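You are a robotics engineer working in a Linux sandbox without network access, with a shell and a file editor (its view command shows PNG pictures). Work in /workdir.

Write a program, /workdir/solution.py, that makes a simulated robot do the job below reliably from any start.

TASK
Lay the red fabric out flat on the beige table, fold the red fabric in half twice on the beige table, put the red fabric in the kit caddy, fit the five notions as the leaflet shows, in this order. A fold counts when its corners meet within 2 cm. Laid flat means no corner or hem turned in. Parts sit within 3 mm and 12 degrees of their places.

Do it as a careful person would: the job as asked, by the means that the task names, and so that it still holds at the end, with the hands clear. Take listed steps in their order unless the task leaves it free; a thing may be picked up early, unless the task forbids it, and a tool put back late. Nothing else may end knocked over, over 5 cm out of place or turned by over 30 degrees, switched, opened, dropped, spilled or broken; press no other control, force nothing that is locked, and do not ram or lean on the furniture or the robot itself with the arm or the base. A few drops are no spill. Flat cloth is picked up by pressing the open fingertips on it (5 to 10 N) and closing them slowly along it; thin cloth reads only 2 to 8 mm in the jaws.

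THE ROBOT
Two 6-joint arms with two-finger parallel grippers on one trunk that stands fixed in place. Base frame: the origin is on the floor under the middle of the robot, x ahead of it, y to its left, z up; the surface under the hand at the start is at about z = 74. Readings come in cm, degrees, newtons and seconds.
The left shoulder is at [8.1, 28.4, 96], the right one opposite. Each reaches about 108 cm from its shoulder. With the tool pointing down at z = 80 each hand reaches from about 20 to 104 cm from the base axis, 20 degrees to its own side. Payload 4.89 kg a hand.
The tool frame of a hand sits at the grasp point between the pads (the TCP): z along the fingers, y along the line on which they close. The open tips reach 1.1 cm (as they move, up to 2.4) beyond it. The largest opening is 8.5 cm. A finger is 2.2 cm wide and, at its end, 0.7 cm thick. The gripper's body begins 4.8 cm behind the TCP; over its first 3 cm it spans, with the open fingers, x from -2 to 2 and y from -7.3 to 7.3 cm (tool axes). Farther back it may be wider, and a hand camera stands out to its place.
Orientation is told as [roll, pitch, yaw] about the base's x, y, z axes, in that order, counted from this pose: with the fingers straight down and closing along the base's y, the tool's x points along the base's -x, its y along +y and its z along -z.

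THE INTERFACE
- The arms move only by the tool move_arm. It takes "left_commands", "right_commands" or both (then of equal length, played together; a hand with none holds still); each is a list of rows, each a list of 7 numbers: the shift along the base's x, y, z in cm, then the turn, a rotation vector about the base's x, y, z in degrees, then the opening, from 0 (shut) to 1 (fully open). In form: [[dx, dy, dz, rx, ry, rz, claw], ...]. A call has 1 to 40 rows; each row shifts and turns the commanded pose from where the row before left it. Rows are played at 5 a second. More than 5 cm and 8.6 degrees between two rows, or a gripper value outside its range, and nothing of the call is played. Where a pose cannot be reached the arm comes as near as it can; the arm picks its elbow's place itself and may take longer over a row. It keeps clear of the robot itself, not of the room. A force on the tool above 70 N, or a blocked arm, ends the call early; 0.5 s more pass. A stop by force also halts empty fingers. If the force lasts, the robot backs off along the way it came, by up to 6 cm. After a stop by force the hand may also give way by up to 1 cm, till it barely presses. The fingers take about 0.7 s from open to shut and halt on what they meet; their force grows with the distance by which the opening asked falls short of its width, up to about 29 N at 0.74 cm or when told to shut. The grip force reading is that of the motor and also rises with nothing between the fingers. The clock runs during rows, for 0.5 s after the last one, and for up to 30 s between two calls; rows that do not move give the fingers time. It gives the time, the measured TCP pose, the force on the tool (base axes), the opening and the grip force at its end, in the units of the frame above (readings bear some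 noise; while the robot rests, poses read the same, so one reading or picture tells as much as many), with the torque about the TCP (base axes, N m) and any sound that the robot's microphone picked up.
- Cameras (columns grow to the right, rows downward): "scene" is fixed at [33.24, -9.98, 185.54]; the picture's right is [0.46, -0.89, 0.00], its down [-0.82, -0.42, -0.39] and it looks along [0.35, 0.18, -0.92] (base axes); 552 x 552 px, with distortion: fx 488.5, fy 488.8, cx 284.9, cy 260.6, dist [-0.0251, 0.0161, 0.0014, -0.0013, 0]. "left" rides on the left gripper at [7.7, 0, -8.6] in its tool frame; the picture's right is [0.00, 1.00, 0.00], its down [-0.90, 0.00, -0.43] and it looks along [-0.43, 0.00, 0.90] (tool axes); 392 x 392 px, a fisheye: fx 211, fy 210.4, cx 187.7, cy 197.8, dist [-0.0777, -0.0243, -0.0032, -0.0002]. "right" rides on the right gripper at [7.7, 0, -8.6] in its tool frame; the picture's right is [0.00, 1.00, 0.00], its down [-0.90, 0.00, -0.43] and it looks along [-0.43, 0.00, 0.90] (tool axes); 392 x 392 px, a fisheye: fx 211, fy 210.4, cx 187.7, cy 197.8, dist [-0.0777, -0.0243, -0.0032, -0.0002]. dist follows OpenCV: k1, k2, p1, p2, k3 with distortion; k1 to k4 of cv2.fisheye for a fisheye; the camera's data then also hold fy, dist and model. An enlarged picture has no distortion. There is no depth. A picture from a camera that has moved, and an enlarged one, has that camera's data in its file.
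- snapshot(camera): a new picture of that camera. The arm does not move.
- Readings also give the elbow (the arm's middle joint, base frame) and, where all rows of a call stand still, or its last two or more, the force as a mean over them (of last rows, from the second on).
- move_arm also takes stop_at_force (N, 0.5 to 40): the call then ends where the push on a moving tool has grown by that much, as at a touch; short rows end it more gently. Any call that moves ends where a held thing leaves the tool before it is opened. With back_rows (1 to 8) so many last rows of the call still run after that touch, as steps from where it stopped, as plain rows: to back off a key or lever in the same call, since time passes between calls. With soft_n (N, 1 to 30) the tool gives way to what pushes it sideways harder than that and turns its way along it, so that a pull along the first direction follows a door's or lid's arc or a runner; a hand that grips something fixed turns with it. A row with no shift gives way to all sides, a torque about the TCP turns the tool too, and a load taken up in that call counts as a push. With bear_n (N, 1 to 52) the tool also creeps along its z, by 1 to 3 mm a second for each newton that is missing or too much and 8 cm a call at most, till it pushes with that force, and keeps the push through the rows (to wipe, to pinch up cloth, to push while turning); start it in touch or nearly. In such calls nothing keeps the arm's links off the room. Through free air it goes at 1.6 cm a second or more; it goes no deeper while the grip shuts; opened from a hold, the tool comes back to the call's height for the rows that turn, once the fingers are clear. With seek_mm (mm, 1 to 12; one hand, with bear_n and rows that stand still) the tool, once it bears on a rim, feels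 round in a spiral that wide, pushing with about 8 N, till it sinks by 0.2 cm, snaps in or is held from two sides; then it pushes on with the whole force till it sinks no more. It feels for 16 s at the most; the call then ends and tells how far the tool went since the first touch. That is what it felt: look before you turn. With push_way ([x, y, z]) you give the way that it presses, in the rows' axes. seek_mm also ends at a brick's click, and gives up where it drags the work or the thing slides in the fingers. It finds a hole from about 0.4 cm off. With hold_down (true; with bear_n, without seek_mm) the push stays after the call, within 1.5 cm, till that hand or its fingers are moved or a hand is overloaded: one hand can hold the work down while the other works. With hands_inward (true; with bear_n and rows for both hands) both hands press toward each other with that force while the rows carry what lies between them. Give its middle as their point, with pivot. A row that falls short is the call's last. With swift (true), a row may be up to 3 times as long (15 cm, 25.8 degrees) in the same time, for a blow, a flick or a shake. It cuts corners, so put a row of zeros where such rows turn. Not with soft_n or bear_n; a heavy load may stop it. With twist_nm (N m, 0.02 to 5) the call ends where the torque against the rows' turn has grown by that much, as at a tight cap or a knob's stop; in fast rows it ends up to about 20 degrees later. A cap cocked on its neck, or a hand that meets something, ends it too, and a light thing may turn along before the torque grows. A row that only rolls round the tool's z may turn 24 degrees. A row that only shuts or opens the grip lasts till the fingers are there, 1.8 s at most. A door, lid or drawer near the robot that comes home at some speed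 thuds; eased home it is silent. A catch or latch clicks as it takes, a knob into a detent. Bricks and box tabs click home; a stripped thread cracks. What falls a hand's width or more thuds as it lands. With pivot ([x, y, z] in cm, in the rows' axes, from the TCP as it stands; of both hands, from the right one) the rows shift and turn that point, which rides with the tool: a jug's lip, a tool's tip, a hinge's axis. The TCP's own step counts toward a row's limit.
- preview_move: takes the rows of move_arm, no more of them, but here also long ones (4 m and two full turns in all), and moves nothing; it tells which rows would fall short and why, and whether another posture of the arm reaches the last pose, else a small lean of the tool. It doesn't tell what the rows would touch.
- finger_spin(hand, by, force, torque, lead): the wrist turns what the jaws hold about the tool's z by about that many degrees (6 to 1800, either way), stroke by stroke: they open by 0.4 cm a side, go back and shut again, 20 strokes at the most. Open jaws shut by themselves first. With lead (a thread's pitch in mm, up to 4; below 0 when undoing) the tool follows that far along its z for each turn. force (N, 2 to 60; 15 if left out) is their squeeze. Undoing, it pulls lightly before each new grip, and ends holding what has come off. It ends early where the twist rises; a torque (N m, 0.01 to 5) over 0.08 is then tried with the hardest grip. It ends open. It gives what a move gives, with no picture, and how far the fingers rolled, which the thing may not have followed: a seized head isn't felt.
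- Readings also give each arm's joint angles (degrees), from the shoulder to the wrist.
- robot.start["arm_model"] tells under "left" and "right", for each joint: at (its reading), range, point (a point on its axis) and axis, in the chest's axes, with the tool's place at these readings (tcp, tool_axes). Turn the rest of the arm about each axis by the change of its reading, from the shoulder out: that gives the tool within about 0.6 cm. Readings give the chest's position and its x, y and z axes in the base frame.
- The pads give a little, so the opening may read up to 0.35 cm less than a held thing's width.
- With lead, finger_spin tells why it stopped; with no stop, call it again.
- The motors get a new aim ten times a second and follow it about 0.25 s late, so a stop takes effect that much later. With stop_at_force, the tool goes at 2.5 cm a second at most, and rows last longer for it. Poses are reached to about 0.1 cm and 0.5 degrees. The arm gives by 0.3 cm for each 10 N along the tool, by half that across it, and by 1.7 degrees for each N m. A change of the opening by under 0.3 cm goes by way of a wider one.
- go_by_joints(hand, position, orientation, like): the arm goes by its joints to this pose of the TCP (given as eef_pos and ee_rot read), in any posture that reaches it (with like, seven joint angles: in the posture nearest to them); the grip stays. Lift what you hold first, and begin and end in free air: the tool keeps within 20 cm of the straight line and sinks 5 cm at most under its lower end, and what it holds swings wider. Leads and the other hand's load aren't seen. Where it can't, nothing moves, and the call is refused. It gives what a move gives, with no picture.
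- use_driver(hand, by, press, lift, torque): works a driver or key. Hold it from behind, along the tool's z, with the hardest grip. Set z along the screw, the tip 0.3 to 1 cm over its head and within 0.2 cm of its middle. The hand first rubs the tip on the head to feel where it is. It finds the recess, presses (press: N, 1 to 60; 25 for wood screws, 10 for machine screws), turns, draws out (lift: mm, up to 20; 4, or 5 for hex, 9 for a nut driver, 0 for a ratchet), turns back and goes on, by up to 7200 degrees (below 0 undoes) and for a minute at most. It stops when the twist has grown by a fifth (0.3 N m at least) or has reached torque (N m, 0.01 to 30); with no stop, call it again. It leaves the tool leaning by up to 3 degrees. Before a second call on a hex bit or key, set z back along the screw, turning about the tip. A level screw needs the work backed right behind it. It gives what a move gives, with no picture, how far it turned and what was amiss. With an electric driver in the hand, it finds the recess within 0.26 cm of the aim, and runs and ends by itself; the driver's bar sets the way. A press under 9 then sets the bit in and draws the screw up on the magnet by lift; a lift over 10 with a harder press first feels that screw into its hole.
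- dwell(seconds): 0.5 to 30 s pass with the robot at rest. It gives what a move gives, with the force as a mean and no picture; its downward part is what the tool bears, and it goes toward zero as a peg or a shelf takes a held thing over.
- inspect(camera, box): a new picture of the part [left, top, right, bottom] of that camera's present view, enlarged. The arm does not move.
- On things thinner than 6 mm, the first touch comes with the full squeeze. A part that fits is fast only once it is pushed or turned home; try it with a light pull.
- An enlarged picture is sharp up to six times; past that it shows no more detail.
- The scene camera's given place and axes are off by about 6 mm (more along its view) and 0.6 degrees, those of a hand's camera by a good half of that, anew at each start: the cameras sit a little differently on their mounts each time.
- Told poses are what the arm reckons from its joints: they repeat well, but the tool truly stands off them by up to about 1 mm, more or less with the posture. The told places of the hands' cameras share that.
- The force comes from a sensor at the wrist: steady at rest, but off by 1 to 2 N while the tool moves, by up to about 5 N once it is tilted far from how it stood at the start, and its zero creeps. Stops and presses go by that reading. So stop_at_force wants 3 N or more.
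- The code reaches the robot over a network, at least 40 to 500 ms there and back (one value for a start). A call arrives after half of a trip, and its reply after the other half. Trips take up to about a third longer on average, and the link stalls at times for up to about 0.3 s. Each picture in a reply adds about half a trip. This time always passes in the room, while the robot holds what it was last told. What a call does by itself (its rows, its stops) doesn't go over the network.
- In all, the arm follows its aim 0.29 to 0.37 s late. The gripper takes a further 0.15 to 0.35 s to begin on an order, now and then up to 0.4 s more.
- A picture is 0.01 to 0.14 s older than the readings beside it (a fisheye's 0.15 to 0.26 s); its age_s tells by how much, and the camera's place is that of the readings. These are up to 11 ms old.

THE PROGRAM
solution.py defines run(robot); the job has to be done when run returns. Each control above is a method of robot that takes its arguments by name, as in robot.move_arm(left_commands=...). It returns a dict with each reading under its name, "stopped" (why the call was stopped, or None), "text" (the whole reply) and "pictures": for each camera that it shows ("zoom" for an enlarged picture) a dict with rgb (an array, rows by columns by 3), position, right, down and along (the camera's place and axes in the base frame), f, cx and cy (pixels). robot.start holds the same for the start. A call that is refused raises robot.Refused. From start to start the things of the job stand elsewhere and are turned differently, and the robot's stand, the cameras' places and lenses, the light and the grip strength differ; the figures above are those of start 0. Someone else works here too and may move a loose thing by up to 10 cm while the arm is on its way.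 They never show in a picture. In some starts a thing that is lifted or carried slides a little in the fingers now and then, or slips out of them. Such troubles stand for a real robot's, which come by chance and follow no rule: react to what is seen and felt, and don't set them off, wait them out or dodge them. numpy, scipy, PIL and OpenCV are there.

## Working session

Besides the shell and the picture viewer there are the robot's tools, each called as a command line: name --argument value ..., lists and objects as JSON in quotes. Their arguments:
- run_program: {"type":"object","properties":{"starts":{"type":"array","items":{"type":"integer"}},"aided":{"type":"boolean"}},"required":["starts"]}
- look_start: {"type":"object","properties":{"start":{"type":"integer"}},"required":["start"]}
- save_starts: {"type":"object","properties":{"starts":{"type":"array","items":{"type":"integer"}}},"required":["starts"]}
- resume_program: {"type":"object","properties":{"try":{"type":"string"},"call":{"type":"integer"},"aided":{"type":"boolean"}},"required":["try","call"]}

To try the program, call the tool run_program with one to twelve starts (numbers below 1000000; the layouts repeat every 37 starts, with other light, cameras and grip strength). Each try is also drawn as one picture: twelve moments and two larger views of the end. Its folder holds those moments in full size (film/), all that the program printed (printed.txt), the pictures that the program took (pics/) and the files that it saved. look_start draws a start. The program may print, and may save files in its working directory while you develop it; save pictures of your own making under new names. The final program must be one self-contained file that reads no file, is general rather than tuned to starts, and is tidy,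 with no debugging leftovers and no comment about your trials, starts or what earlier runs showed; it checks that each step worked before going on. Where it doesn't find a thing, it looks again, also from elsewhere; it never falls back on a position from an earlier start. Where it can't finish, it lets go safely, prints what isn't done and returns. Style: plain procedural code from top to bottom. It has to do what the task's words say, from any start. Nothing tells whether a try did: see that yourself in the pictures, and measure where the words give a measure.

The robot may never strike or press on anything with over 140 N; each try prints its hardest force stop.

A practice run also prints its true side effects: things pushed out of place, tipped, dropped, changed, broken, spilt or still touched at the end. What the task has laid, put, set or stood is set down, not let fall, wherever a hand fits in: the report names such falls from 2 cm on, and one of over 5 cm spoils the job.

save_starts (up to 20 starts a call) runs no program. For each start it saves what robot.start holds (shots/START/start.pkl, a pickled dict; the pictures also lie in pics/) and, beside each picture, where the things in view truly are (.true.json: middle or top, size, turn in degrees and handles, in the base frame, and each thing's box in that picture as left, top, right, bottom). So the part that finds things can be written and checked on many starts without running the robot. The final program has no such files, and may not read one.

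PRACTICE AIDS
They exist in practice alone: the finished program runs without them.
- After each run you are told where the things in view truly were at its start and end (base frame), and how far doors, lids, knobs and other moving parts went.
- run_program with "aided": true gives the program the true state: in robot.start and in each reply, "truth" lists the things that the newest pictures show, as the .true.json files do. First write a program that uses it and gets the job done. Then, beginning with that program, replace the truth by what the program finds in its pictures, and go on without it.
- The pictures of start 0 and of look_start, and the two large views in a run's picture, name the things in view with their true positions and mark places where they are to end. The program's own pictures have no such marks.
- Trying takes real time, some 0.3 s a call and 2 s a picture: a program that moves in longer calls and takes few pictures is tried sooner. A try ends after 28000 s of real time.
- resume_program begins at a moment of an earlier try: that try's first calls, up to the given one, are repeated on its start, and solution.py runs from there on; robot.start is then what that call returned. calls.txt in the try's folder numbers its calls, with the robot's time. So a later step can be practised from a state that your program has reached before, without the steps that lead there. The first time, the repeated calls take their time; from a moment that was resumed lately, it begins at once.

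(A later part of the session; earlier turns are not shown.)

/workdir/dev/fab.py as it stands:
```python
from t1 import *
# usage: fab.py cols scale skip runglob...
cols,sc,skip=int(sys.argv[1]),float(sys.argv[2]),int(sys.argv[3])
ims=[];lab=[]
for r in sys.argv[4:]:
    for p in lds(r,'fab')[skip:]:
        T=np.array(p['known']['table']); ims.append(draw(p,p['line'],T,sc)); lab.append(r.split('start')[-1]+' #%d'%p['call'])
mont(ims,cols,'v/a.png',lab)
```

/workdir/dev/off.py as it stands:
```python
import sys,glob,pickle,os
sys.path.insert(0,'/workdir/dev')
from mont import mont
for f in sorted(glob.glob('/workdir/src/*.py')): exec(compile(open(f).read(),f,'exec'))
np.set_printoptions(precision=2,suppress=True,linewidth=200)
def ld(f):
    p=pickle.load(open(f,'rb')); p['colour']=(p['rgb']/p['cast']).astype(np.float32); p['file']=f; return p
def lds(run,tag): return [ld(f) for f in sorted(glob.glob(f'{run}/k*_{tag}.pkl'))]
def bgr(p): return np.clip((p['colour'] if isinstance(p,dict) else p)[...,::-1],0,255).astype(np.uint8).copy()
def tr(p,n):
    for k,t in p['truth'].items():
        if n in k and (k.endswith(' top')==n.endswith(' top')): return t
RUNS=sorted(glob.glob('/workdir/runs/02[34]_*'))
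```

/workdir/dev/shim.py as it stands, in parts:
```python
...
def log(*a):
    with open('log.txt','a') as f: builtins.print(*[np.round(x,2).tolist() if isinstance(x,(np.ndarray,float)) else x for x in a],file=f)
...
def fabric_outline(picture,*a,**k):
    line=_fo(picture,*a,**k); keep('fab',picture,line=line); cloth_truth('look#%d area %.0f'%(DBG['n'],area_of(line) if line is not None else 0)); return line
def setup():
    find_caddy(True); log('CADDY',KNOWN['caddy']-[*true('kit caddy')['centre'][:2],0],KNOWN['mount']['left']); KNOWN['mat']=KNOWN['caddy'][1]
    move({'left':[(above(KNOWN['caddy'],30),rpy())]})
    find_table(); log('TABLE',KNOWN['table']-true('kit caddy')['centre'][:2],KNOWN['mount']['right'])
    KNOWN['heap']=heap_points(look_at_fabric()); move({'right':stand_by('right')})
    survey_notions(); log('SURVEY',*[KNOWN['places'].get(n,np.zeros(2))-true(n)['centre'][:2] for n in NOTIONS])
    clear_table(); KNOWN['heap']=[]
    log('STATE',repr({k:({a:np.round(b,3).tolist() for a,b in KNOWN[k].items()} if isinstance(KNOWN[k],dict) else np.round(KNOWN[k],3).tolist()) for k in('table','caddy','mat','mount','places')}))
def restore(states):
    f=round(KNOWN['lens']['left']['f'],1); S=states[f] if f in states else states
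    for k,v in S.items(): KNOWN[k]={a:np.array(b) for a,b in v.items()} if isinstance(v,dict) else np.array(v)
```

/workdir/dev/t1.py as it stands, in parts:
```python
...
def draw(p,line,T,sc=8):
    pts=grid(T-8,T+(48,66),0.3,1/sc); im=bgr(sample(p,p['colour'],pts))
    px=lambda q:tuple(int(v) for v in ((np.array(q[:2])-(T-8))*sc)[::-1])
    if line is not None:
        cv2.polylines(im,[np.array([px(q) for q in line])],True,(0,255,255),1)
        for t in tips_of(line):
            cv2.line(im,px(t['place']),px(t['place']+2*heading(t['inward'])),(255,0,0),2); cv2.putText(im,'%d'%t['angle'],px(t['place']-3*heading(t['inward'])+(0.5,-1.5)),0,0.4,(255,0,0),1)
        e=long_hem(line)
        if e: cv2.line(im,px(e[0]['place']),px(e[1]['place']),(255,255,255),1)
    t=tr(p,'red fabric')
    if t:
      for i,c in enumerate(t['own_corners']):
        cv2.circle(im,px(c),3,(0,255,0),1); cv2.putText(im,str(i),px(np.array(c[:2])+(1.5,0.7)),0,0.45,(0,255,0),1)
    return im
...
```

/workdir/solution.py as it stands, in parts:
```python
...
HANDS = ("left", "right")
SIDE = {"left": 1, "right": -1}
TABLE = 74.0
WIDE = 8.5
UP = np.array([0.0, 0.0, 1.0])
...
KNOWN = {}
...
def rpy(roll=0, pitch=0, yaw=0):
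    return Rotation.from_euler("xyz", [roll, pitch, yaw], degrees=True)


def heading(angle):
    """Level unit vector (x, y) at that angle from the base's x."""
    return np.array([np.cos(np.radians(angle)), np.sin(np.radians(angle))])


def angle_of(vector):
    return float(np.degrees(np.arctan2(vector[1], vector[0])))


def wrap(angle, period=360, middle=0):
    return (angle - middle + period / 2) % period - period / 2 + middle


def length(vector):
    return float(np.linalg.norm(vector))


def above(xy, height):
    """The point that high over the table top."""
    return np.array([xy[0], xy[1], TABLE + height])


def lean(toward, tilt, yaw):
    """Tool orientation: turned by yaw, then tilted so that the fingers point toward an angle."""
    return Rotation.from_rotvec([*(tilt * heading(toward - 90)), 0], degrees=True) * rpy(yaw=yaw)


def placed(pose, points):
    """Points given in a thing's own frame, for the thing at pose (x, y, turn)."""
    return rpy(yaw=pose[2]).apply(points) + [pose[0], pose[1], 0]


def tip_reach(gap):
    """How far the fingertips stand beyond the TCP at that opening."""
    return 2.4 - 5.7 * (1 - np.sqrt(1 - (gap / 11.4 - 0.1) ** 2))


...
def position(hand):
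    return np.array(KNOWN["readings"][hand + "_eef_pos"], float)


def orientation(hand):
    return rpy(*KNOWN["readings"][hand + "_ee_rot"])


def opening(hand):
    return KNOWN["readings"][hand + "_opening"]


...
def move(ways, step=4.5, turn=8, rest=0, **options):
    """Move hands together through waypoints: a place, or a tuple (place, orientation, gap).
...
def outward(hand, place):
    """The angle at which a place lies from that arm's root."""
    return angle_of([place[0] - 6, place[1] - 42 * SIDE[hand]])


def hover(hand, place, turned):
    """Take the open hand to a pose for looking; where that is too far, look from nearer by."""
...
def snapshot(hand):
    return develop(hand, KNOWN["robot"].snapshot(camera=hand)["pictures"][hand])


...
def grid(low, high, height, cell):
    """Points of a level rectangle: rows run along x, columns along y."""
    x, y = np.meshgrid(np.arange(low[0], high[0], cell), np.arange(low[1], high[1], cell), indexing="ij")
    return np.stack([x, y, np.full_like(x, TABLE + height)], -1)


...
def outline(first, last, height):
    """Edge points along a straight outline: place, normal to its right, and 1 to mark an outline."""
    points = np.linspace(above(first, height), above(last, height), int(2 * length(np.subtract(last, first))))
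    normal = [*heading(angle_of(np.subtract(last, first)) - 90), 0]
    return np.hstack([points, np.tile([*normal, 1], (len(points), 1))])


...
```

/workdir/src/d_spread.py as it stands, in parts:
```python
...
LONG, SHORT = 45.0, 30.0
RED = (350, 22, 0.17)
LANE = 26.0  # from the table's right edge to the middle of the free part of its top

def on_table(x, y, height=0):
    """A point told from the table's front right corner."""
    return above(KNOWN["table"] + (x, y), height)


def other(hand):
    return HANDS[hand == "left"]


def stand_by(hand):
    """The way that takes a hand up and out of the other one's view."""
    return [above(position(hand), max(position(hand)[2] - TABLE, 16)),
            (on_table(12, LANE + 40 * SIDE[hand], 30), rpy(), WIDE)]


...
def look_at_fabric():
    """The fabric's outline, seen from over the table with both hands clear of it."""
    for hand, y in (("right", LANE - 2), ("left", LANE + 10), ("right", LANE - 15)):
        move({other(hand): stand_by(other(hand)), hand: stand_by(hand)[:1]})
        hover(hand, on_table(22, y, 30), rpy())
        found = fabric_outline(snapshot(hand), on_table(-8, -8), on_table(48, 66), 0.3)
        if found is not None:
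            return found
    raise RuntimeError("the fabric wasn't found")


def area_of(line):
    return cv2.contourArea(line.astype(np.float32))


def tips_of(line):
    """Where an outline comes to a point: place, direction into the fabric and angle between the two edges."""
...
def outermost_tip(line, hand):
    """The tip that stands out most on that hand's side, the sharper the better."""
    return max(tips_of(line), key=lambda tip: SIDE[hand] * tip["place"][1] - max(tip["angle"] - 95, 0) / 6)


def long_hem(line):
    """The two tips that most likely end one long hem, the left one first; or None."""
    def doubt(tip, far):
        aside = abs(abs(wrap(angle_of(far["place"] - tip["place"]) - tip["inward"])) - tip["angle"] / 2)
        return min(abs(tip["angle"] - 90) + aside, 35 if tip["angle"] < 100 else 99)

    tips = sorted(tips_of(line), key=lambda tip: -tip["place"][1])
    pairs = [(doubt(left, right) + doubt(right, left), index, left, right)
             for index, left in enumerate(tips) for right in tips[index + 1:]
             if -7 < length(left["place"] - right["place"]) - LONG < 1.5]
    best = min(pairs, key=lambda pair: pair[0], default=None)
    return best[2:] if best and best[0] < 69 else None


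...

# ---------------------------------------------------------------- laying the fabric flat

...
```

View /workdir/v/a.png

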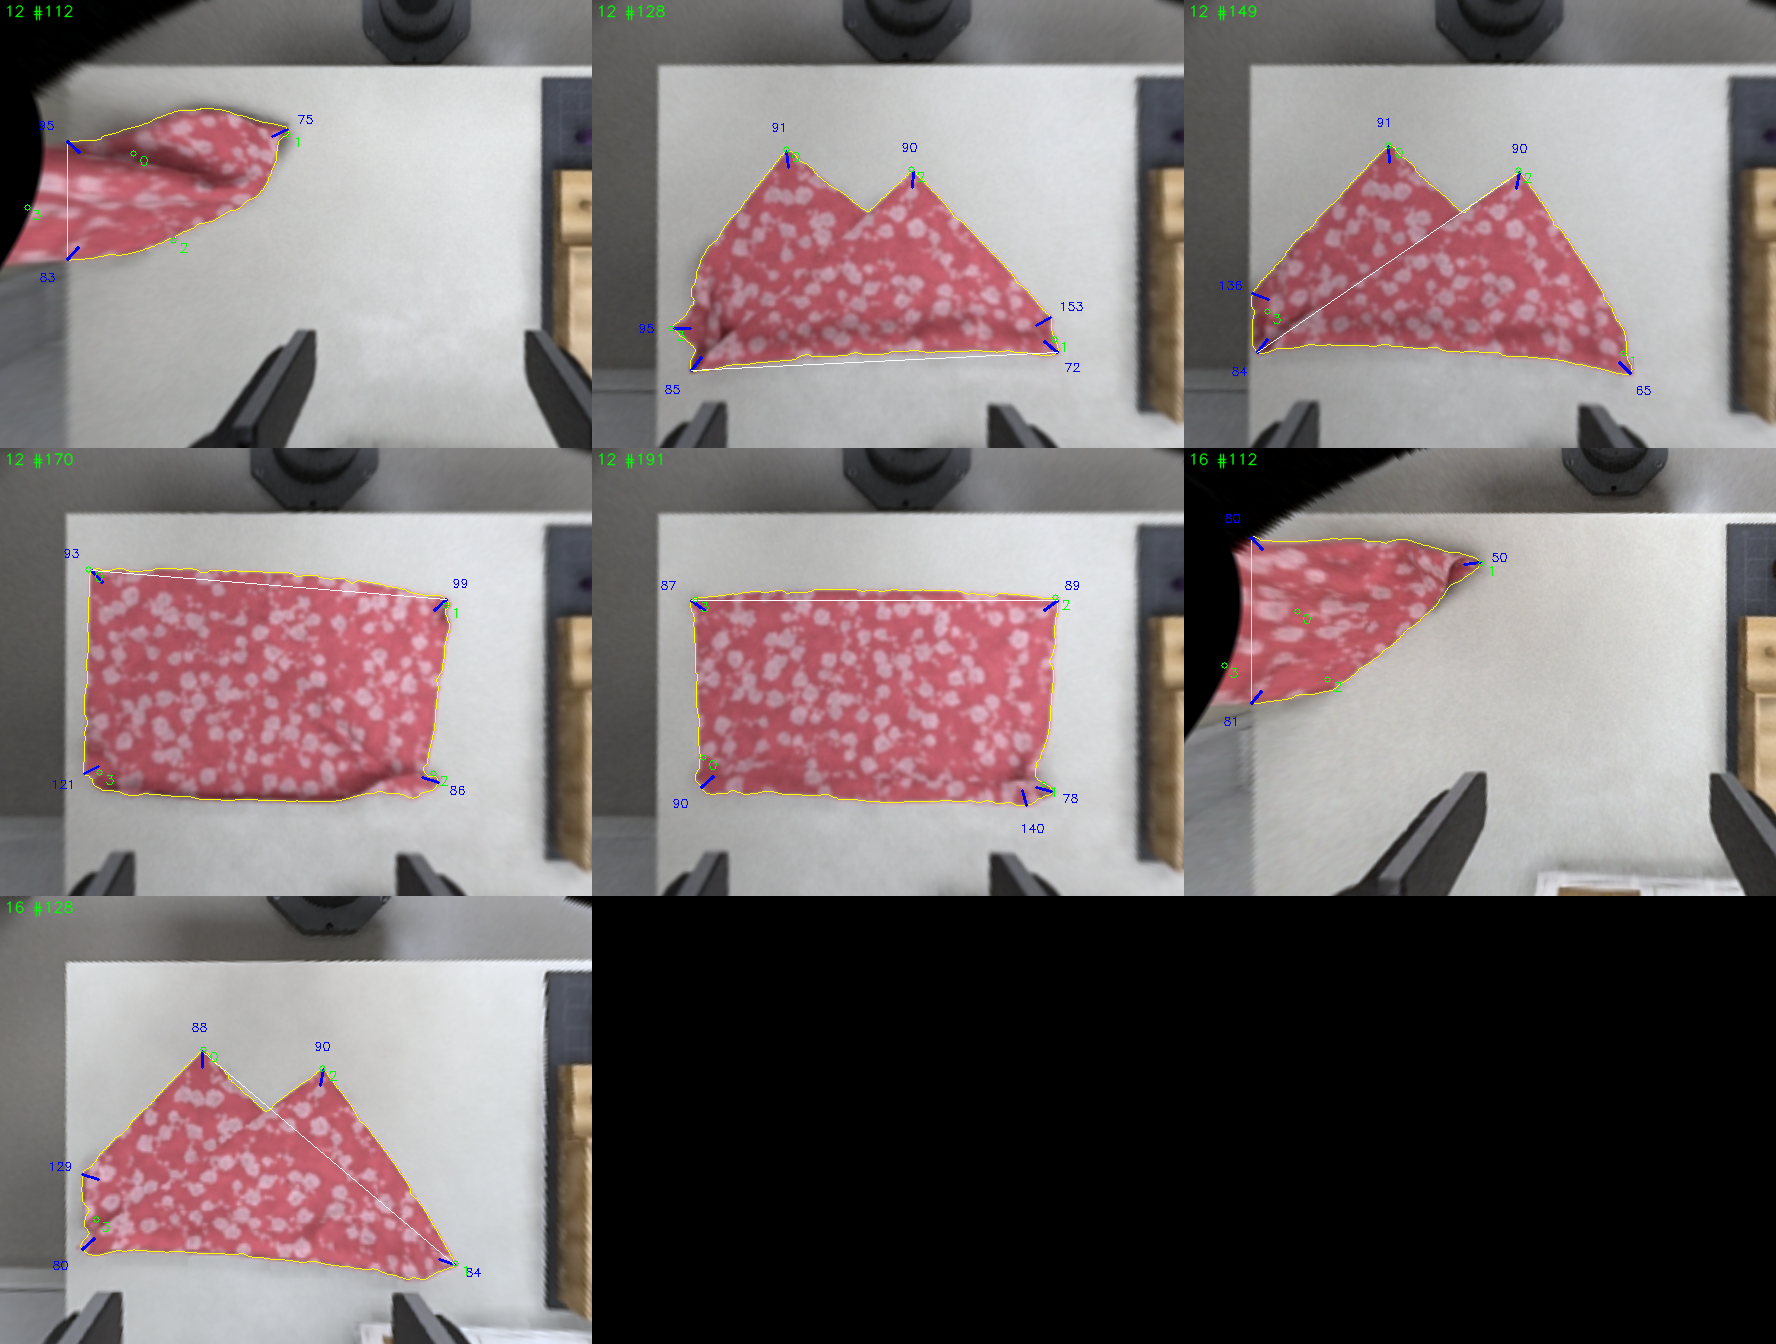

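```bash
cd /workdir && python3 - <<'EOF'
s=open('/workdir/src/d_spread.py').read()
a=s.index('def long_hem'); b=s.index('# ---------------------------------------------------------------- laying')
s=s[:a]+'''def square_tips(line):
    return [tip for tip in tips_of(line) if abs(tip["angle"] - 90) < 20]


def long_hem(line, way):
    """The two corners, by hand, of the long hem that lies free farthest along x (way 1) or against it (-1)."""
    def along_edge(tip, far):
        return abs(abs(wrap(angle_of(far["place"] - tip["place"]) - tip["inward"])) - 45) < 20

    tips = sorted(square_tips(line), key=lambda tip: -tip["place"][1])
    hems = [dict(left=left, right=right) for index, left in enumerate(tips) for right in tips[index + 1:]
            if -5 < length(left["place"] - right["place"]) - LONG < 1.5
            and along_edge(left, right) and along_edge(right, left)
            and min(left["place"][0], right["place"][0]) > KNOWN["table"][0] - 0.5]
    return max(hems, key=lambda hem: way * (hem["left"]["place"] + hem["right"]["place"])[0], default=None)


def heap_points(line):
    """Points that lie well inside the fabric's outline."""
    points = grid(line.min(0), line.max(0), 0, 1).reshape(-1, 3)[:, :2]
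    return [point for point in points if cv2.pointPolygonTest(line.astype(np.float32), point.tolist(), True) > 3.5]


# ---------------------------------------------------------------- laying the fabric flat

def within_reach(hand, place, turned):
    return length(place + 24 * turned.apply(UP) - (6, 42 * SIDE[hand], 94)) < 89


def eased(hand, place, turned):
    """A waypoint whose tool leans outward just enough for the arm to reach it."""
    for tilt in range(0, 61, 3):
        leaning = lean(outward(hand, place), tilt, 0) * turned
        if within_reach(hand, place, leaning):
            break
    return place, leaning


def touch_down(hand, place, yaw, gap, goal=None):
    """Bring both fingertips down on the fabric till they press on it, leaning so as to reach a goal too."""
    for tilt in sorted(range(-40, 41, 4), key=abs):
        turned = lean(yaw, tilt, yaw)
        back = tip_reach(gap) * turned.apply(UP) + 1.1 * abs(np.sin(np.radians(tilt))) * UP
        if all(within_reach(hand, above(spot, 5) + back, turned) for spot in (place, goal) if spot is not None):
            break
    move({hand: [rise(hand, 14), (*eased(hand, above(place, 12) + back, turned), gap),
                 (above(place, 4) + back, turned), above(place, 0.9) + back]}, rest=1)
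    move({hand: [above(place, -0.8) + back]}, step=0.25, stop_at_force=4)


def holds_fabric(hand):
    return 0.06 < opening(hand) < 2


def pinch(hand, tip):
    """Pinch a tip of the fabric up from the table. Tells whether the jaws hold it."""
    gap = 4.0
    touch_down(hand, tip["place"] + 2 * heading(tip["inward"]), wrap(tip["inward"], 180, -90 * SIDE[hand]), gap)
    start = position(hand)
    move({hand: [(start + 0.2 * share * UP, None, gap * (1 - share)) for share in np.linspace(0, 1, 8)[1:]]}, rest=5)
    move({hand: [start + 3 * UP]}, step=1.5)
    return holds_fabric(hand)


def shake(hands, swing):
    """Shake the hanging fabric back and forth, so that its folds fall out."""
    rows = [[share * swing, 0, 0, 0, 0, 0, 0] for share in (0.5, -1, 0, 1, 0, -1, 0, 1, 0, -0.5, 0, 0, 0, 0)]
    KNOWN["readings"] = KNOWN["robot"].move_arm(swift=True, **{hand + "_commands": rows for hand in hands})


def release_fabric(hands):
    """Lower what the hands hold of the fabric to the table, open them and lift them off."""
    ways = {}
    for hand in hands:
        place = np.clip(position(hand), on_table(6, 5, 4), on_table(32, 55, 4))
        ways[hand] = [eased(hand, place, orientation(hand)), (None, None, 4.0)]
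    move(ways, step=3, rest=4)
    move({hand: [rise(hand, 14)] for hand in hands}, step=2)


def trail(hand):
    """Let the fabric hang from one hand, then draw it aside so that its lowest tip trails on the table."""
    side = SIDE[hand]

    def waypoint(y, height):
        return eased(hand, on_table(19, LANE + side * y, height), lean(-25 * side, 0.6 * height, -90 * side))

    move({hand: [rise(hand, 15), waypoint(3, 35), waypoint(3, 62)]})
    shake([hand], 9)
    move({hand: [waypoint(-12, 58), waypoint(-8, 50), waypoint(8, 36), waypoint(28, 26)]}, step=3)
    return holds_fabric(hand)


def pinch_next(hand, lookout, choose):
    """While the other hand holds on, look at the fabric and pinch the tip that choose picks from its outline."""
    for _ in range(3):
        move({hand: [rise(hand, 14)]})
        hover(hand, lookout, rpy())
        line = fabric_outline(snapshot(hand), on_table(-2, -2), on_table(46, 60), 0.3)
        tip = line is not None and choose(line, hand)
        if not tip or not holds_fabric(other(hand)):
            return False
        if pinch(hand, tip):
            return True
    return False


def hem_end(line, hand):
    """Of the two corners that trail behind a diagonal, the one that a long hem joins to the other hand."""
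    held = position(other(hand))[:2]
    tips = [tip for tip in square_tips(line) if tip["place"][0] < held[0] - 10 and length(tip["place"] - held) > 31]
    return min(tips, key=lambda tip: tip["place"][0], default=None)


def held_apart(span, *way):
    """Waypoints of the two hands as they carry the fabric between them through pairs of x and height."""
    return {hand: [eased(hand, on_table(x, LANE + side * span / 2, height), rpy(yaw=-90 * side)) for x, height in way]
            for hand, side in SIDE.items()}


def hang_between_hands(span):
    """Lift the fabric by two tips, draw it nearly taut and shake it. Gives the distance between the hands."""
    slack = min(length(position("left") - position("right")) - 2, span - 6)
    move({hand: [rise(hand, 24)] for hand in HANDS})
    move(held_apart(slack, (14, 36)), rest=2)
    if move(held_apart(span, (14, 36)), step=0.4, stop_at_force=3.5):
        span = length(position("left") - position("right")) - 1.5
        move(held_apart(span, (14, 36)))
    shake(HANDS, 8)
    log('SPAN', span)
    return span


def take_long_hem(line, hand):
    """Take hold of both ends of a long hem. Tells whether that worked.

    Where no such hem shows, the hand lifts one tip and the other takes the corner that hangs lowest. Laid
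    down by this diagonal, the fabric shows its other two corners.
    """
    hem, helper = long_hem(line, -1), other(hand)
    if hem and area_of(line) > 0.7 * LONG * SHORT:
        move({"right": stand_by("right")})
        return pinch("left", hem["left"]) and pinch("right", hem["right"])
    move({helper: stand_by(helper)})
    if not (pinch(hand, outermost_tip(line, hand)) and trail(hand)
            and pinch_next(helper, on_table(21, LANE - 16 * SIDE[hand], 22), outermost_tip)):
        return False
    span = hang_between_hands(np.hypot(LONG, SHORT) - 6)
    if not all(map(holds_fabric, HANDS)):
        return False
    move(held_apart(span, (-3, 32), (-3, 18), (9, 7), (29, 5)), step=3)
    release_fabric([helper])
    return pinch_next(helper, on_table(18, LANE - 12 * SIDE[hand], 26), hem_end)


def lay_over_edge():
    """Draw the fabric toward the robot over the table, and let the held hem hang free over the edge."""
    span = hang_between_hands(LONG - 3.3)
    if not all(map(holds_fabric, HANDS)):
        return False
    move(held_apart(span, (32, 35), (32, 34), (22, 22), (6, 9), (-3, 4), (-3.5, 1)), step=2.5)
    snapshot('scene'); snapshot('left')
    move({hand: [(None, None, 3.0)] for hand in HANDS}, rest=4)
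    move({hand: [position(hand) + (-1, 4 * side, 1), position(hand) + (-1, 4 * side, 12)]
          for hand, side in SIDE.items()}, step=1.5)
    return True


def slide_hem(hem, x, way):
    """Press on the fabric at both ends of the near (way -1) or far (1) hem and slide this hem to x."""
    ends = {hand: hem[hand]["place"] for hand in HANDS}
    turn = angle_of(ends["left"] - ends["right"]) - 90
    shifts = {}
    move({"right": stand_by("right")})
    for hand, side in SIDE.items():
        inset = np.array([-3.6 * way, -2.0 * side, 0])
        place = placed([*ends[hand], turn], inset)
        goal = on_table(x, LANE + side * LONG / 2) + inset
        touch_down(hand, place, -45 * side, 0, goal)
        shifts[hand] = np.array([*(goal - place)[:2], 0])
    pressed = {hand: position(hand) - 0.15 * UP for hand in HANDS}
    move({hand: [pressed[hand], (pressed[hand] + shifts[hand], rpy(yaw=-turn) * orientation(hand))]
          for hand in HANDS}, step=0.8, rest=1)
    move({hand: [position(hand) + 4 * UP] for hand in HANDS}, step=2)
'''
s=s.replace('''def stand_by(hand):
    """The way that takes a hand up and out of the other one's view."""
    return [above(position(hand), max(position(hand)[2] - TABLE, 16)),
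            (on_table(12, LANE + 40 * SIDE[hand], 30), rpy(), WIDE)]
''','''def rise(hand, height):
    """The waypoint that lifts a hand to at least that height."""
    return eased(hand, above(position(hand), max(position(hand)[2] - TABLE, height)), orientation(hand))


def stand_by(hand):
    """The way that takes a hand up and out of the other one's view."""
    return [rise(hand, 16), (on_table(12, LANE + 36 * SIDE[hand], 30), rpy(), WIDE)]
''').replace("hand: stand_by(hand)[:1]","hand: [rise(hand, 16)]").replace("LANE = 26.0","LANE = 28.0")
open('/workdir/src/d_spread.py','w').write(s)
s=open('/workdir/dev/t1.py').read()
s=s.replace("e=long_hem(line)","KNOWN['table']=T; e=long_hem(line,1)").replace("e[0]","e['left']").replace("e[1]","e['right']")
open('/workdir/dev/t1.py','w').write(s)
s=open('/workdir/dev/shim.py').read()
s=s[:s.index('def restore')]+'''def restore(start):
    for k,v in STATES[start].items(): KNOWN[k]={a:np.array(b) for a,b in v.items()} if isinstance(v,dict) else np.array(v)
    for h in HANDS:
        if opening(h)<1.2: KNOWN['gap'][h]=0
'''
s=s.replace("'mount','places')}))","'mount','places','cast')}))")
open('/workdir/dev/shim.py','w').write(s)
EOF
cat > dev/b.sh <<'EOF'
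cd /workdir; python3 - <<'E'
import glob
S={}
for f in sorted(glob.glob('runs/*/log.txt')):
    for l in open(f):
        if l.startswith('STATE'): S[f.split('/')[1]]=eval(l[6:])
open('dev/states.py','w').write('STATES='+repr(S)+'\n')
E
cat src/*.py dev/shim.py dev/states.py dev/e.py > solution.py; python3 -m py_compile solution.py
EOF
cat > dev/e.py <<'EOF'
def experiment(robot):
    setup()
    for k in range(2):
        log('ROUND',k)
        if take_long_hem(look_at_fabric(),HANDS[(k+1)%2]) and lay_over_edge():
            for x,way in((33,1),(1.5,-1)):
                hem=long_hem(look_at_fabric(),way)
                if hem is None: log('NOHEM'); return
                slide_hem(hem,x,way)
            break
        log('MISSED')
        hs=[h for h in HANDS if holds_fabric(h)]
        if hs: release_fabric(hs)
    look_at_fabric()
EOF
bash dev/b.sh
```

```text
(no output)
```

run_program --starts '[1,12,16,17]' --aided true

```text
start 1: the program ran to its end; ended at 110 s after 91 calls; force stops 0; side effects: none; picture: runs/027_start1/film.png
truly, at the start (base frame, cm): red fabric middle [60.2, -6.3, 76.2], its own corners [[67.5, -11.2, 74.6], [58.5, 4.8, 74.6], [62.2, -9.7, 78.7], [61.6, -21.8, 74.1]], 20% lying open; beige table top [81.5, 32.0, 74.0], turned 90.0 degrees; kit caddy top [70.3, 35.0, 75.1], turned -90.0 degrees; fabric glue pen middle [53.1, 55.3, 77.6], turned -159.0 degrees; round tape measure middle [45.8, 40.8, 75.4], turned -90.0 degrees; brass thimble middle [47.3, 64.6, 75.1], turned 3.0 degrees; pincushion middle [43.0, 26.6, 76.3], turned -43.0 degrees; chalk liner middle [48.3, 33.8, 77.3], turned 168.0 degrees; kit caddy middle [66.2, 35.0, 76.0], turned -90.0 degrees; black class mat middle [61.0,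 35.0, 74.1], turned -90.0 degrees
truly, at the end (base frame, cm): red fabric middle [60.2, -6.3, 76.2], its own corners [[67.5, -11.2, 74.6], [58.5, 4.8, 74.6], [62.2, -9.7, 78.7], [61.6, -21.8, 74.1]], 20% lying open; beige table top [81.5, 32.0, 74.0], turned 90.0 degrees; kit caddy top [70.3, 35.0, 75.1], turned -90.0 degrees; fabric glue pen middle [53.1, 55.3, 77.6], turned -159.0 degrees; round tape measure middle [45.8, 40.8, 75.4], turned -90.0 degrees; brass thimble middle [47.3, 64.6, 75.1], turned 3.0 degrees; pincushion middle [43.0, 26.6, 76.3], turned -43.0 degrees; chalk liner middle [48.3, 33.8, 77.3], turned 168.0 degrees; kit caddy middle [66.2, 35.0, 76.0], turned -90.0 degrees; black class mat middle [61.0, 35.0, 74.1], turned -90.0 degrees
EXC

start 12: the program ran to its end; ended at 270 s after 141 calls; force stops 0; side effects: kit fabric is still touched; picture: runs/027_start12/film.png
truly, at the start (base frame, cm): red fabric middle [67.4, -7.9, 76.3], its own corners [[72.6, -13.9, 75.8], [69.8, 4.3, 74.2], [68.0, -12.8, 79.3], [63.4, -22.3, 74.1]], 19% lying open; beige table top [91.5, 27.0, 74.0], turned 90.0 degrees; kit caddy top [80.3, 30.0, 75.1], turned -90.0 degrees; fabric glue pen middle [68.7, 5.3, 77.6], turned 121.0 degrees; round tape measure middle [54.7, 40.6, 75.4], turned -54.0 degrees; brass thimble middle [52.6, 52.9, 75.1], turned -92.0 degrees; pincushion middle [52.6, 28.5, 76.3], turned 12.0 degrees; chalk liner middle [62.9, 9.9, 77.0], turned 21.0 degrees; black class mat middle [71.0, 30.0, 74.1], turned -90.0 degrees; kit caddy middle [76.2, 30.0, 76.0], turned -90.0 degrees
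truly, at the end (base frame, cm): red fabric middle [56.5, -19.9, 74.0], its own corners [[67.1, -35.2, 74.1], [69.6, 2.1, 74.1], [45.0, 0.8, 74.1], [45.6, -34.7, 73.2]], 74% lying open; beige table top [91.5, 27.0, 74.0], turned 90.0 degrees; kit caddy top [80.3, 30.0, 75.1], turned -90.0 degrees; fabric glue pen middle [57.6, 19.9, 77.9], turned 105.0 degrees; round tape measure middle [54.7, 40.6, 75.4], turned -54.0 degrees; brass thimble middle [52.6, 52.9, 75.1], turned -92.0 degrees; pincushion middle [52.6, 28.5, 76.3], turned 12.0 degrees; chalk liner middle [57.5, 34.0, 77.3], turned 21.0 degrees; black class mat middle [71.0, 30.0, 74.1], turned -90.0 degrees; kit caddy middle [76.2, 30.0, 76.0], turned -90.0 degrees
EXC

start 16: the program ran to its end; ended at 291 s after 140 calls; force stops 0; side effects: kit fabric is still touched; picture: runs/027_start16/film.png
truly, at the start (base frame, cm): red fabric middle [83.6, -15.5, 76.2], its own corners [[88.9, -21.0, 76.0], [85.4, -6.0, 74.6], [80.5, -19.4, 79.1], [75.9, -30.0, 74.1]], 20% lying open; beige table top [101.5, 22.0, 74.0], turned 90.0 degrees; kit caddy top [90.3, 25.0, 75.1], turned -90.0 degrees; fabric glue pen middle [68.6, 48.8, 77.6], turned 111.0 degrees; round tape measure middle [65.0, 9.2, 75.3], turned -61.0 degrees; brass thimble middle [65.1, 40.6, 75.3], turned 125.0 degrees; pincushion middle [65.8, 17.9, 76.3], turned -90.0 degrees; chalk liner middle [78.6, -1.6, 77.0], turned -139.0 degrees; black class mat middle [81.0, 25.0, 74.1], turned -90.0 degrees; kit caddy middle [86.2, 25.0, 76.0], turned -90.0 degrees
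truly, at the end (base frame, cm): red fabric middle [67.4, -23.9, 74.2], its own corners [[74.5, -42.3, 74.1], [79.4, -2.1, 74.7], [55.2, -2.7, 72.7], [59.3, -41.1, 75.3]], 75% lying open; beige table top [101.5, 22.0, 74.0], turned 90.0 degrees; kit caddy top [90.3, 25.0, 75.1], turned -90.0 degrees; fabric glue pen middle [68.6, 48.8, 77.6], turned 111.0 degrees; round tape measure middle [65.6, 30.8, 75.4], turned -60.0 degrees; brass thimble middle [65.1, 40.6, 75.3], turned 125.0 degrees; pincushion middle [65.8, 17.9, 76.3], turned -90.0 degrees; chalk liner middle [67.7, 25.0, 77.3], turned -139.0 degrees; black class mat middle [81.0, 25.0, 74.1], turned -90.0 degrees; kit caddy middle [86.2, 25.0, 76.0], turned -90.0 degrees
EXC

start 17: the program ran to its end; ended at 221 s after 108 calls; force stops 0; side effects: kit fabric is still touched; picture: runs/027_start17/film.png
truly, at the start (base frame, cm): red fabric middle [78.4, -24.2, 76.4], its own corners [[87.4, -27.1, 75.1], [73.5, -16.4, 75.6], [82.8, -26.3, 77.5], [82.9, -38.8, 74.1]], 18% lying open; beige table top [96.5, 22.0, 74.0], turned 90.0 degrees; kit caddy top [85.3, 25.0, 75.1], turned -90.0 degrees; fabric glue pen middle [57.5, 11.3, 77.9], turned 66.0 degrees; round tape measure middle [57.6, 31.3, 75.4], turned -57.0 degrees; brass thimble middle [59.0, 53.5, 75.1], turned 107.0 degrees; pincushion middle [69.3, -4.4, 76.0], turned 141.0 degrees; chalk liner middle [61.6, 18.0, 77.3], turned -96.0 degrees; black class mat middle [76.0, 25.0, 74.1], turned -90.0 degrees; kit caddy middle [81.2, 25.0, 76.0], turned -90.0 degrees
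truly, at the end (base frame, cm): red fabric middle [56.7, -23.1, 73.8], its own corners [[69.2, -26.3, 74.1], [49.9, -0.3, 74.9], [71.7, -14.0, 74.1], [52.2, -39.2, 75.7]], 46% lying open; beige table top [96.5, 22.0, 74.0], turned 90.0 degrees; kit caddy top [85.3, 25.0, 75.1], turned -90.0 degrees; fabric glue pen middle [57.5, 11.3, 77.9], turned 66.0 degrees; round tape measure middle [57.6, 31.3, 75.4], turned -57.0 degrees; brass thimble middle [59.0, 53.5, 75.1], turned 107.0 degrees; pincushion middle [87.9, -4.2, 76.0], turned 113.0 degrees; chalk liner middle [61.6, 18.0, 77.3], turned -96.0 degrees; black class mat middle [76.0, 25.0, 74.1], turned -90.0 degrees; kit caddy middle [81.2, 25.0, 76.0], turned -90.0 degrees
EXC
```

```bash
cd /workdir && cat > dev/l.sh <<'EOF'
cd /workdir; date; for r in runs/$1*; do echo "== $r"; grep -vE '^  #|^STATE|^CADDY|^TABLE|^SURVEY|^ +[~^]+$' $r/log.txt | sed -E 's/\[\[.*\]\] //' | cut -c1-200; done
EOF
bash dev/l.sh 027; python3 dev/fab.py 5 5 2 runs/027*
```

```text
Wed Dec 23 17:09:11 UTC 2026
== runs/027_start1
  preview right hand would fall short: row 2 (row 2: joint 3 at its end (1 is at the shoulder); short by 8.6 cm and 0.0 degrees; no clear posture reaches the last pose from here)
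  preview right hand would fall short: row 2 (row 2: joint 3 at its end (1 is at the shoulder); short by 4.6 cm and 0.0 degrees; no clear posture reaches the last pose from here; i
  preview right hand would fall short: row 1, 2, 3 (row 1: joint 3 at its end (1 is at the shoulder); short by 1.4 cm and 16.0 degrees; no clear posture reaches the last pose from 
  preview right hand would fall short: row 1, 2 (row 1: joint 3 at its end (1 is at the shoulder); short by 3.0 cm and 0.0 degrees; no clear posture reaches the last pose from here
  preview right hand would fall short: row 1, 2 (row 1: joint 3 at its end (1 is at the shoulder); short by 0.5 cm and 0.0 degrees; no clear posture reaches the last pose from here
  preview right hand would fall short: row 2 (row 2: joint 3 at its end (1 is at the shoulder); short by 10.5 cm and 3.0 degrees; no clear posture reaches the last pose from here)
  preview right hand would fall short: row 2 (row 2: joint 3 at its end (1 is at the shoulder); short by 1.9 cm and 1.0 degrees; no clear posture reaches the last pose from here; i
  preview right hand would fall short: row 2, 3 (row 2: joint 3 at its end (1 is at the shoulder); short by 2.6 cm and 25.0 degrees; no clear posture reaches the last pose from her
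  preview right hand would fall short: row 2, 3 (row 2: joint 3 at its end (1 is at the shoulder); short by 1.3 cm and 13.0 degrees; no clear posture reaches the last pose from her
  preview right hand would fall short: row 3 (row 3: joint 3 at its end (1 is at the shoulder); short by 1.2 cm and 14.0 degrees; no clear posture reaches the last pose from here; 
  preview right hand would fall short: row 1 (row 1: joint 3 at its end (1 is at the shoulder); short by 2.8 cm and 4.0 degrees; no clear posture reaches the last pose from here; i
  preview right hand would fall short: row 3, 4, 5 (row 3: joint 3 at its end (1 is at the shoulder); short by 1.4 cm and 15.0 degrees; no clear posture reaches the last pose from 
Traceback (most recent call last):
  File "solution.py", line 937, in run
    begin(Spy(robot)); experiment(KNOWN['robot'])
  File "solution.py", line 957, in experiment
    setup()
  File "solution.py", line 946, in setup
    find_table(); log('TABLE',KNOWN['table']-true('kit caddy')['centre'][:2],KNOWN['mount']['right'])
  File "solution.py", line 410, in find_table
    raise RuntimeError("the table's corner wasn't found")
RuntimeError: the table's corner wasn't found

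real 73.89
== runs/027_start12
TRUE look#47 area 269 30:12.6 21:17.9 32:11.8 01:18.5 31:27.4 02:5.9 0.19 81.7
ROUND 0
TRUE look#102 area 268 30:12.6 21:17.9 32:11.8 01:18.5 31:27.4 02:5.9 0.19 81.7
TRUE look#114 area 502 30:25.7 21:29.1 32:29.8 01:21.0 31:39.8 02:15.7 0.31 99.1
SPAN 46.24
TRUE look#130 area 767 30:27.5 21:29.7 32:35.2 01:41.8 31:46.1 02:14.8 0.54 77.9
SPAN 30.81
Traceback (most recent call last):
  File "solution.py", line 937, in run
    begin(Spy(robot)); experiment(KNOWN['robot'])
  File "solution.py", line 960, in experiment
    if take_long_hem(look_at_fabric(),HANDS[(k+1)%2]) and lay_over_edge():
  File "solution.py", line 878, in lay_over_edge
    snapshot('scene'); snapshot('left')
  File "solution.py", line 218, in snapshot
    return develop(hand, KNOWN["robot"].snapshot(camera=hand)["pictures"][hand])
  File "solution.py", line 213, in develop
    balanced = (picture["rgb"] / KNOWN["cast"][hand]).astype(np.float32)
KeyError: 'scene'

real 340.46
== runs/027_start16
TRUE look#47 area 295 30:15.9 21:15.0 32:12.6 01:15.5 31:25.8 02:9.1 0.2 80.6
ROUND 0
TRUE look#101 area 294 30:15.9 21:15.0 32:12.6 01:15.5 31:25.8 02:9.1 0.2 80.6
TRUE look#113 area 453 30:23.5 21:15.3 32:25.3 01:16.7 31:34.3 02:9.5 0.24 100.2
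SPAN 43.7
TRUE look#129 area 787 30:29.1 21:26.2 32:37.9 01:34.5 31:44.4 02:12.4 0.56 78.8
SPAN 34.89
Traceback (most recent call last):
  File "solution.py", line 937, in run
    begin(Spy(robot)); experiment(KNOWN['robot'])
  File "solution.py", line 960, in experiment
    if take_long_hem(look_at_fabric(),HANDS[(k+1)%2]) and lay_over_edge():
  File "solution.py", line 878, in lay_over_edge
    snapshot('scene'); snapshot('left')
  File "solution.py", line 218, in snapshot
    return develop(hand, KNOWN["robot"].snapshot(camera=hand)["pictures"][hand])
  File "solution.py", line 213, in develop
    balanced = (picture["rgb"] / KNOWN["cast"][hand]).astype(np.float32)
KeyError: 'scene'

real 384.07
== runs/027_start17
TRUE look#47 area 255 30:12.6 21:13.7 32:13.0 01:17.5 31:24.3 02:5.2 0.18 81.2
ROUND 0
TRUE look#70 area 254 30:12.6 21:13.7 32:13.0 01:17.5 31:24.3 02:5.2 0.18 81.2
TRUE look#82 area 415 30:22.0 21:5.2 32:31.0 01:15.7 31:32.3 02:14.1 0.25 99.5
SPAN 38.15
TRUE look#98 area 934 30:26.0 21:19.4 32:32.3 01:26.6 31:41.0 02:32.5 0.68 78.4
SPAN 41.7
Traceback (most recent call last):
  File "solution.py", line 937, in run
    begin(Spy(robot)); experiment(KNOWN['robot'])
  File "solution.py", line 960, in experiment
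    if take_long_hem(look_at_fabric(),HANDS[(k+1)%2]) and lay_over_edge():
  File "solution.py", line 878, in lay_over_edge
    snapshot('scene'); snapshot('left')
  File "solution.py", line 218, in snapshot
    return develop(hand, KNOWN["robot"].snapshot(camera=hand)["pictures"][hand])
  File "solution.py", line 213, in develop
    balanced = (picture["rgb"] / KNOWN["cast"][hand]).astype(np.float32)
KeyError: 'scene'

real 350.04
```

View /workdir/v/a.png

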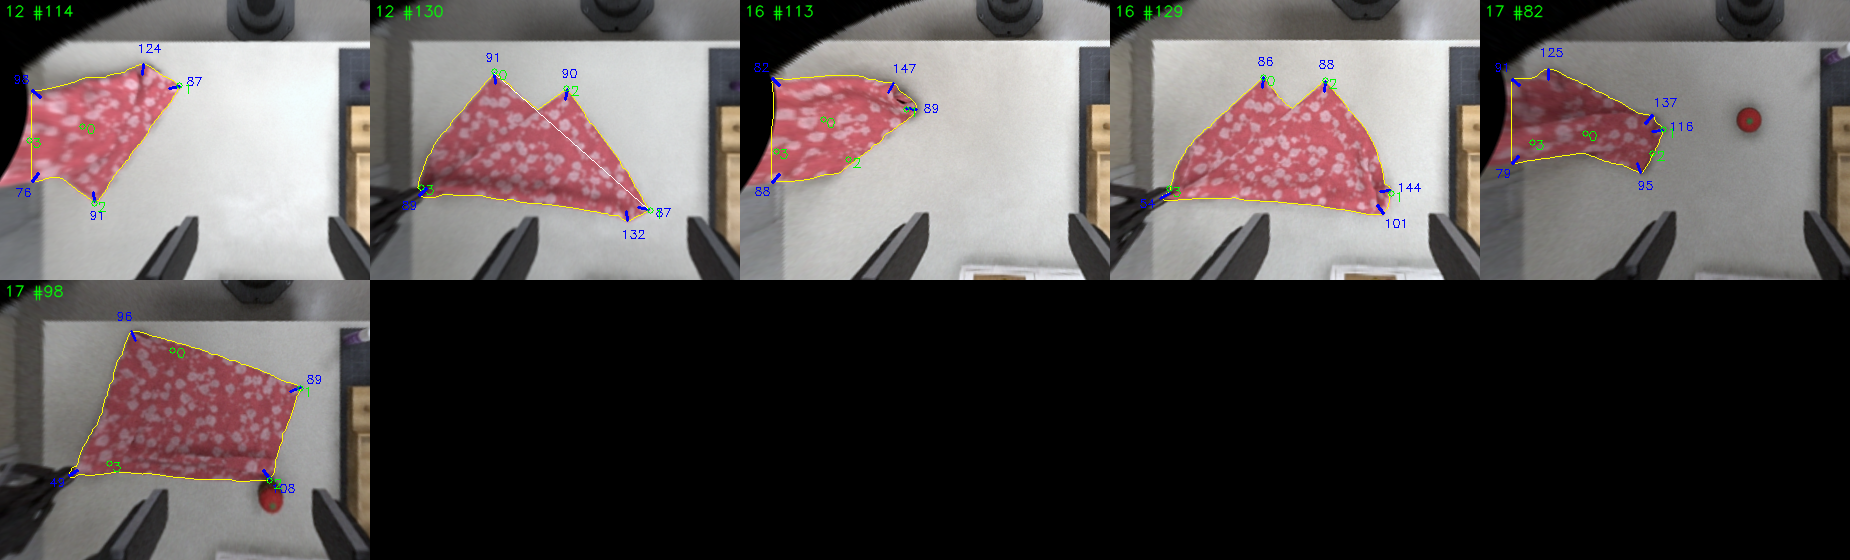

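```bash
cd /workdir && grep -E "^SURVEY|^TABLE" runs/027*/log.txt; grep -B9 -A1 "SPAN 30" runs/027_start12/log.txt | cut -c1-260; grep -A12 "ROUND 0" runs/027_start17/log.txt | cut -c1-200; grep -E "^  #[0-9]+ t=[0-9]+ r" runs/027_start1/log.txt | head -8 | cut -c1-120; ls runs/027_start1/pics runs/027_start17/pics | tr '\n' ' '
```

```text
runs/027_start12/log.txt:TABLE [-27.6, -74.82] [-0.48, -0.39, -1.17, -0.31, 0.3, -0.01]
runs/027_start12/log.txt:SURVEY [-0.7, 0.01] [0.0, 0.11] [0.1, -0.09] [-0.1, 0.11] [0.2, -0.09]
runs/027_start16/log.txt:TABLE [-27.54, -74.92] [0.0, 0.02, -0.14, -0.15, 0.35, -0.5]
runs/027_start16/log.txt:SURVEY [0.46, 0.58] [-0.14, -0.12] [-0.14, -0.22] [0.06, 0.18] [-0.04, -0.42]
runs/027_start17/log.txt:TABLE [-27.81, -75.04] [-0.05, 0.2, -1.06, -0.56, 0.5, 0.27]
runs/027_start17/log.txt:SURVEY [0.79, -0.05] [-69.3, 4.4] [-0.21, 0.05] [0.09, 0.15] [-0.01, -0.05]
  #131 t=242 l9 [60.6, -13.69, 77.02] [0.2, 0.2, -9.0] F[0.3, -0.2, -0.3] o4.03
  #132 t=244 l7 [60.52, -13.67, 76.41] [0.2, 0.2, -9.0] F[0.3, 0.2, 0.8] o4.03 stopped in row 5 (left hand): the force on the tool changed by as much as was asked; the commanded pose now lies on the row's line, as far along as th
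  #133 t=248 l12 [60.58, -13.71, 76.58] [0.0, 0.1, -9.0] F[-0.1, 0.0, -0.3] o0.22
  #134 t=249 l2 [60.5, -13.69, 79.4] [0.0, 0.1, -9.0] F[0.4, 0.5, 0.0] o0.22
  #135 t=251 l5 [60.48, -13.68, 98.02] [0.0, 0.1, -9.0] F[0.2, 0.2, -0.2] o0.22 r5 [77.58, -39.93, 98.0] [0.2, 0.3, 90.3] F[0.0, -0.1, 0.1] o0.25
  #136 t=255 l13 [62.53, -2.07, 110.01] [0.1, -0.2, -89.7] F[-0.1, 0.1, -0.1] o0.22 r13 [62.65, -31.56, 109.99] [0.1, -0.2, 89.8] F[-0.1, 0.0, -0.2] o0.25
  #137 t=257 l16 [62.59, -0.66, 110.04] [0.1, -0.3, -89.7] F[-0.2, -1.7, -0.2] o0.22 r16 [62.61, -32.97, 109.97] [0.1, -0.3, 89.8] F[-0.3, 2.3, 0.4] o0.25 stopped in row 6 (right hand): the force on the tool changed by as much as was asked; the commanded pose 
  #138 t=258 l1 [62.59, -1.41, 109.93] [0.1, 0.3, -90.2] F[0.1, 0.3, 0.4] o0.22 r1 [62.64, -32.21, 109.96] [0.1, 0.3, 90.3] F[0.1, -0.7, -0.1] o0.22
  #139 t=262 l14 [62.6, -1.39, 109.96] [-0.2, 0.2, -90.2] F[-0.2, 0.3, 0.1] o0.22 r14 [62.63, -32.2, 110.01] [-0.1, 0.3, 90.2] F[0.1, 0.1, -0.2] o0.22
SPAN 30.81
  #140 t=270 l32 [45.08, -1.4, 75.11] [0.1, 0.0, -89.9] F[0.4, 0.1, -0.1] o0.22 r32 [45.13, -32.24, 75.09] [0.0, -0.2, 90.2] F[0.3, 0.0, 0.8] o0.25
ROUND 0
  #67 t=86 l11 [65.38, 13.96, 103.96] [0.1, 0.2, 0.1] F[0.4, 0.5, 0.2] o8.52 r11 [65.35, -58.03, 103.99] [-0.2, -0.2, 0.0] F[0.0, -0.3, -0.3] o8.52
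  #69 t=89 r10 [75.41, -23.94, 104.02] [0.0, 0.1, 0.0] F[0.3, 0.0, -0.1] o8.52
TRUE look#70 area 254 [[87.4, -27.1, 75.1], [73.5, -16.4, 75.6], [82.8, -26.3, 77.5], [82.9, -38.8, 74.1]] 30:12.6 21:13.7 32:13.0 01:17.5 31:24.3 02:5.2 0.18 81.2
  #71 t=91 l2 [65.37, 13.99, 103.97] [-0.1, 0.2, 0.0] F[0.2, 0.4, 0.1] o8.52
  #72 t=95 r17 [82.77, -36.74, 77.16] [0.2, 0.1, 93.1] F[-0.2, 0.2, -0.2] o4.05
  #73 t=97 r7 [82.85, -36.74, 76.42] [0.2, 0.1, 93.1] F[-0.7, 0.0, 1.2] o4.05 stopped in row 5 (right hand): the force on the tool changed by as much as was asked; the commanded pose now lies on the r
  #74 t=103 r12 [82.79, -36.81, 76.65] [-0.1, -0.2, 93.2] F[-0.3, 0.3, -0.1] o0.15
  #75 t=104 r2 [82.79, -36.69, 79.36] [0.0, -0.2, 93.2] F[-0.2, 0.0, -0.2] o0.15
  #76 t=108 r15 [72.44, -25.03, 135.98] [-34.2, -14.5, 94.2] F[0.2, -2.6, -2.0] o0.15
  #77 t=112 r14 [72.4, -25.03, 135.98] [-34.6, -14.8, 94.3] F[0.1, -2.2, -2.3] o0.15
  #78 t=118 r25 [72.44, -50.01, 100.05] [-14.3, -6.3, 91.2] F[-0.4, -0.5, -0.7] o0.15
  #79 t=119 l1 [65.39, 13.96, 103.96] [-0.1, 0.2, 0.0] F[0.6, 0.0, 0.3] o8.52
  #27 t=33 r8 [70.0, -30.08, 104.0] [0.0, 0.0, 0.0] F[-0.1, 0.9, -0.3] o8.51
  #32 t=37 r9 [97.3, -29.04, 97.95] [1.0, -8.1, -0.1] F[0.3, 0.4, 0.7] o8.51
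  #36 t=42 r13 [93.44, -22.98, 96.0] [-3.6, -1.2, 80.1] F[0.0, 0.3, 0.4] o8.51
  #39 t=45 r5 [91.36, -26.53, 86.02] [-0.1, -0.1, 80.0] F[0.2, 0.8, -0.5] o8.51
  #42 t=51 r24 [91.36, -38.4, 95.87] [0.3, 0.0, -90.0] F[-0.6, 0.8, -0.3] o8.51
  #45 t=55 r10 [85.33, -36.47, 86.05] [-0.2, 0.0, -150.1] F[-0.7, 0.4, 0.2] o8.51
  #48 t=61 r21 [80.01, -19.92, 103.92] [0.0, -0.3, 0.0] F[0.2, 0.2, -0.6] o8.51
  #55 t=65 r7 [98.05, -29.76, 97.97] [2.7, -19.3, -0.5] F[1.6, 0.6, 0.4] o8.51
runs/027_start1/pics: 000_left.json 000_left.png 000_right.json 000_right.png 000_scene.json 000_scene.png 003_left.json 003_left.png 007_zoom.json 007_zoom.png 010_zoom.json 010_zoom.png 014_zoom.json 014_zoom.png 017_zoom.json 017_zoom.png 021_zoom.json 021_zoom.png 025_zoom.json 025_zoom.png 028_zoom.json 028_zoom.png 033_right.json 033_right.png 039_right.json 039_right.png 043_right.json 043_right.png 047_right.json 047_right.png 051_right.json 051_right.png 054_right.json 054_right.png 058_right.json 058_right.png 065_right.json 065_right.png 072_right.json 072_right.png 077_right.json 077_right.png 082_right.json 082_right.png 085_right.json 085_right.png 089_right.json 089_right.png 092_right.json 092_right.png 096_right.json 096_right.png 099_right.json 099_right.png 103_right.json 103_right.png 106_right.json 106_right.png  runs/027_start17/pics: 000_left.json 000_left.png 000_right.json 000_right.png 000_scene.json 000_scene.png 003_left.json 003_left.png 007_zoom.json 007_zoom.png 010_zoom.json 010_zoom.png 014_zoom.json 014_zoom.png 017_zoom.json 017_zoom.png 021_zoom.json 021_zoom.png 025_zoom.json 025_zoom.png 028_zoom.json 028_zoom.png 033_right.json 033_right.png 037_right.json 037_right.png 040_right.json 040_right.png 044_right.json 044_right.png 048_right.json 048_right.png 051_right.json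 051_right.png 057_right.json 057_right.png 062_left.json 062_left.png 065_left.json 065_left.png 069_left.json 069_left.png 072_left.json 072_left.png 076_left.json 076_left.png 079_left.json 079_left.png 084_right.json 084_right.png 101_left.json 101_left.png 122_left.json 122_left.png 134_scene.json 134_scene.png 
```

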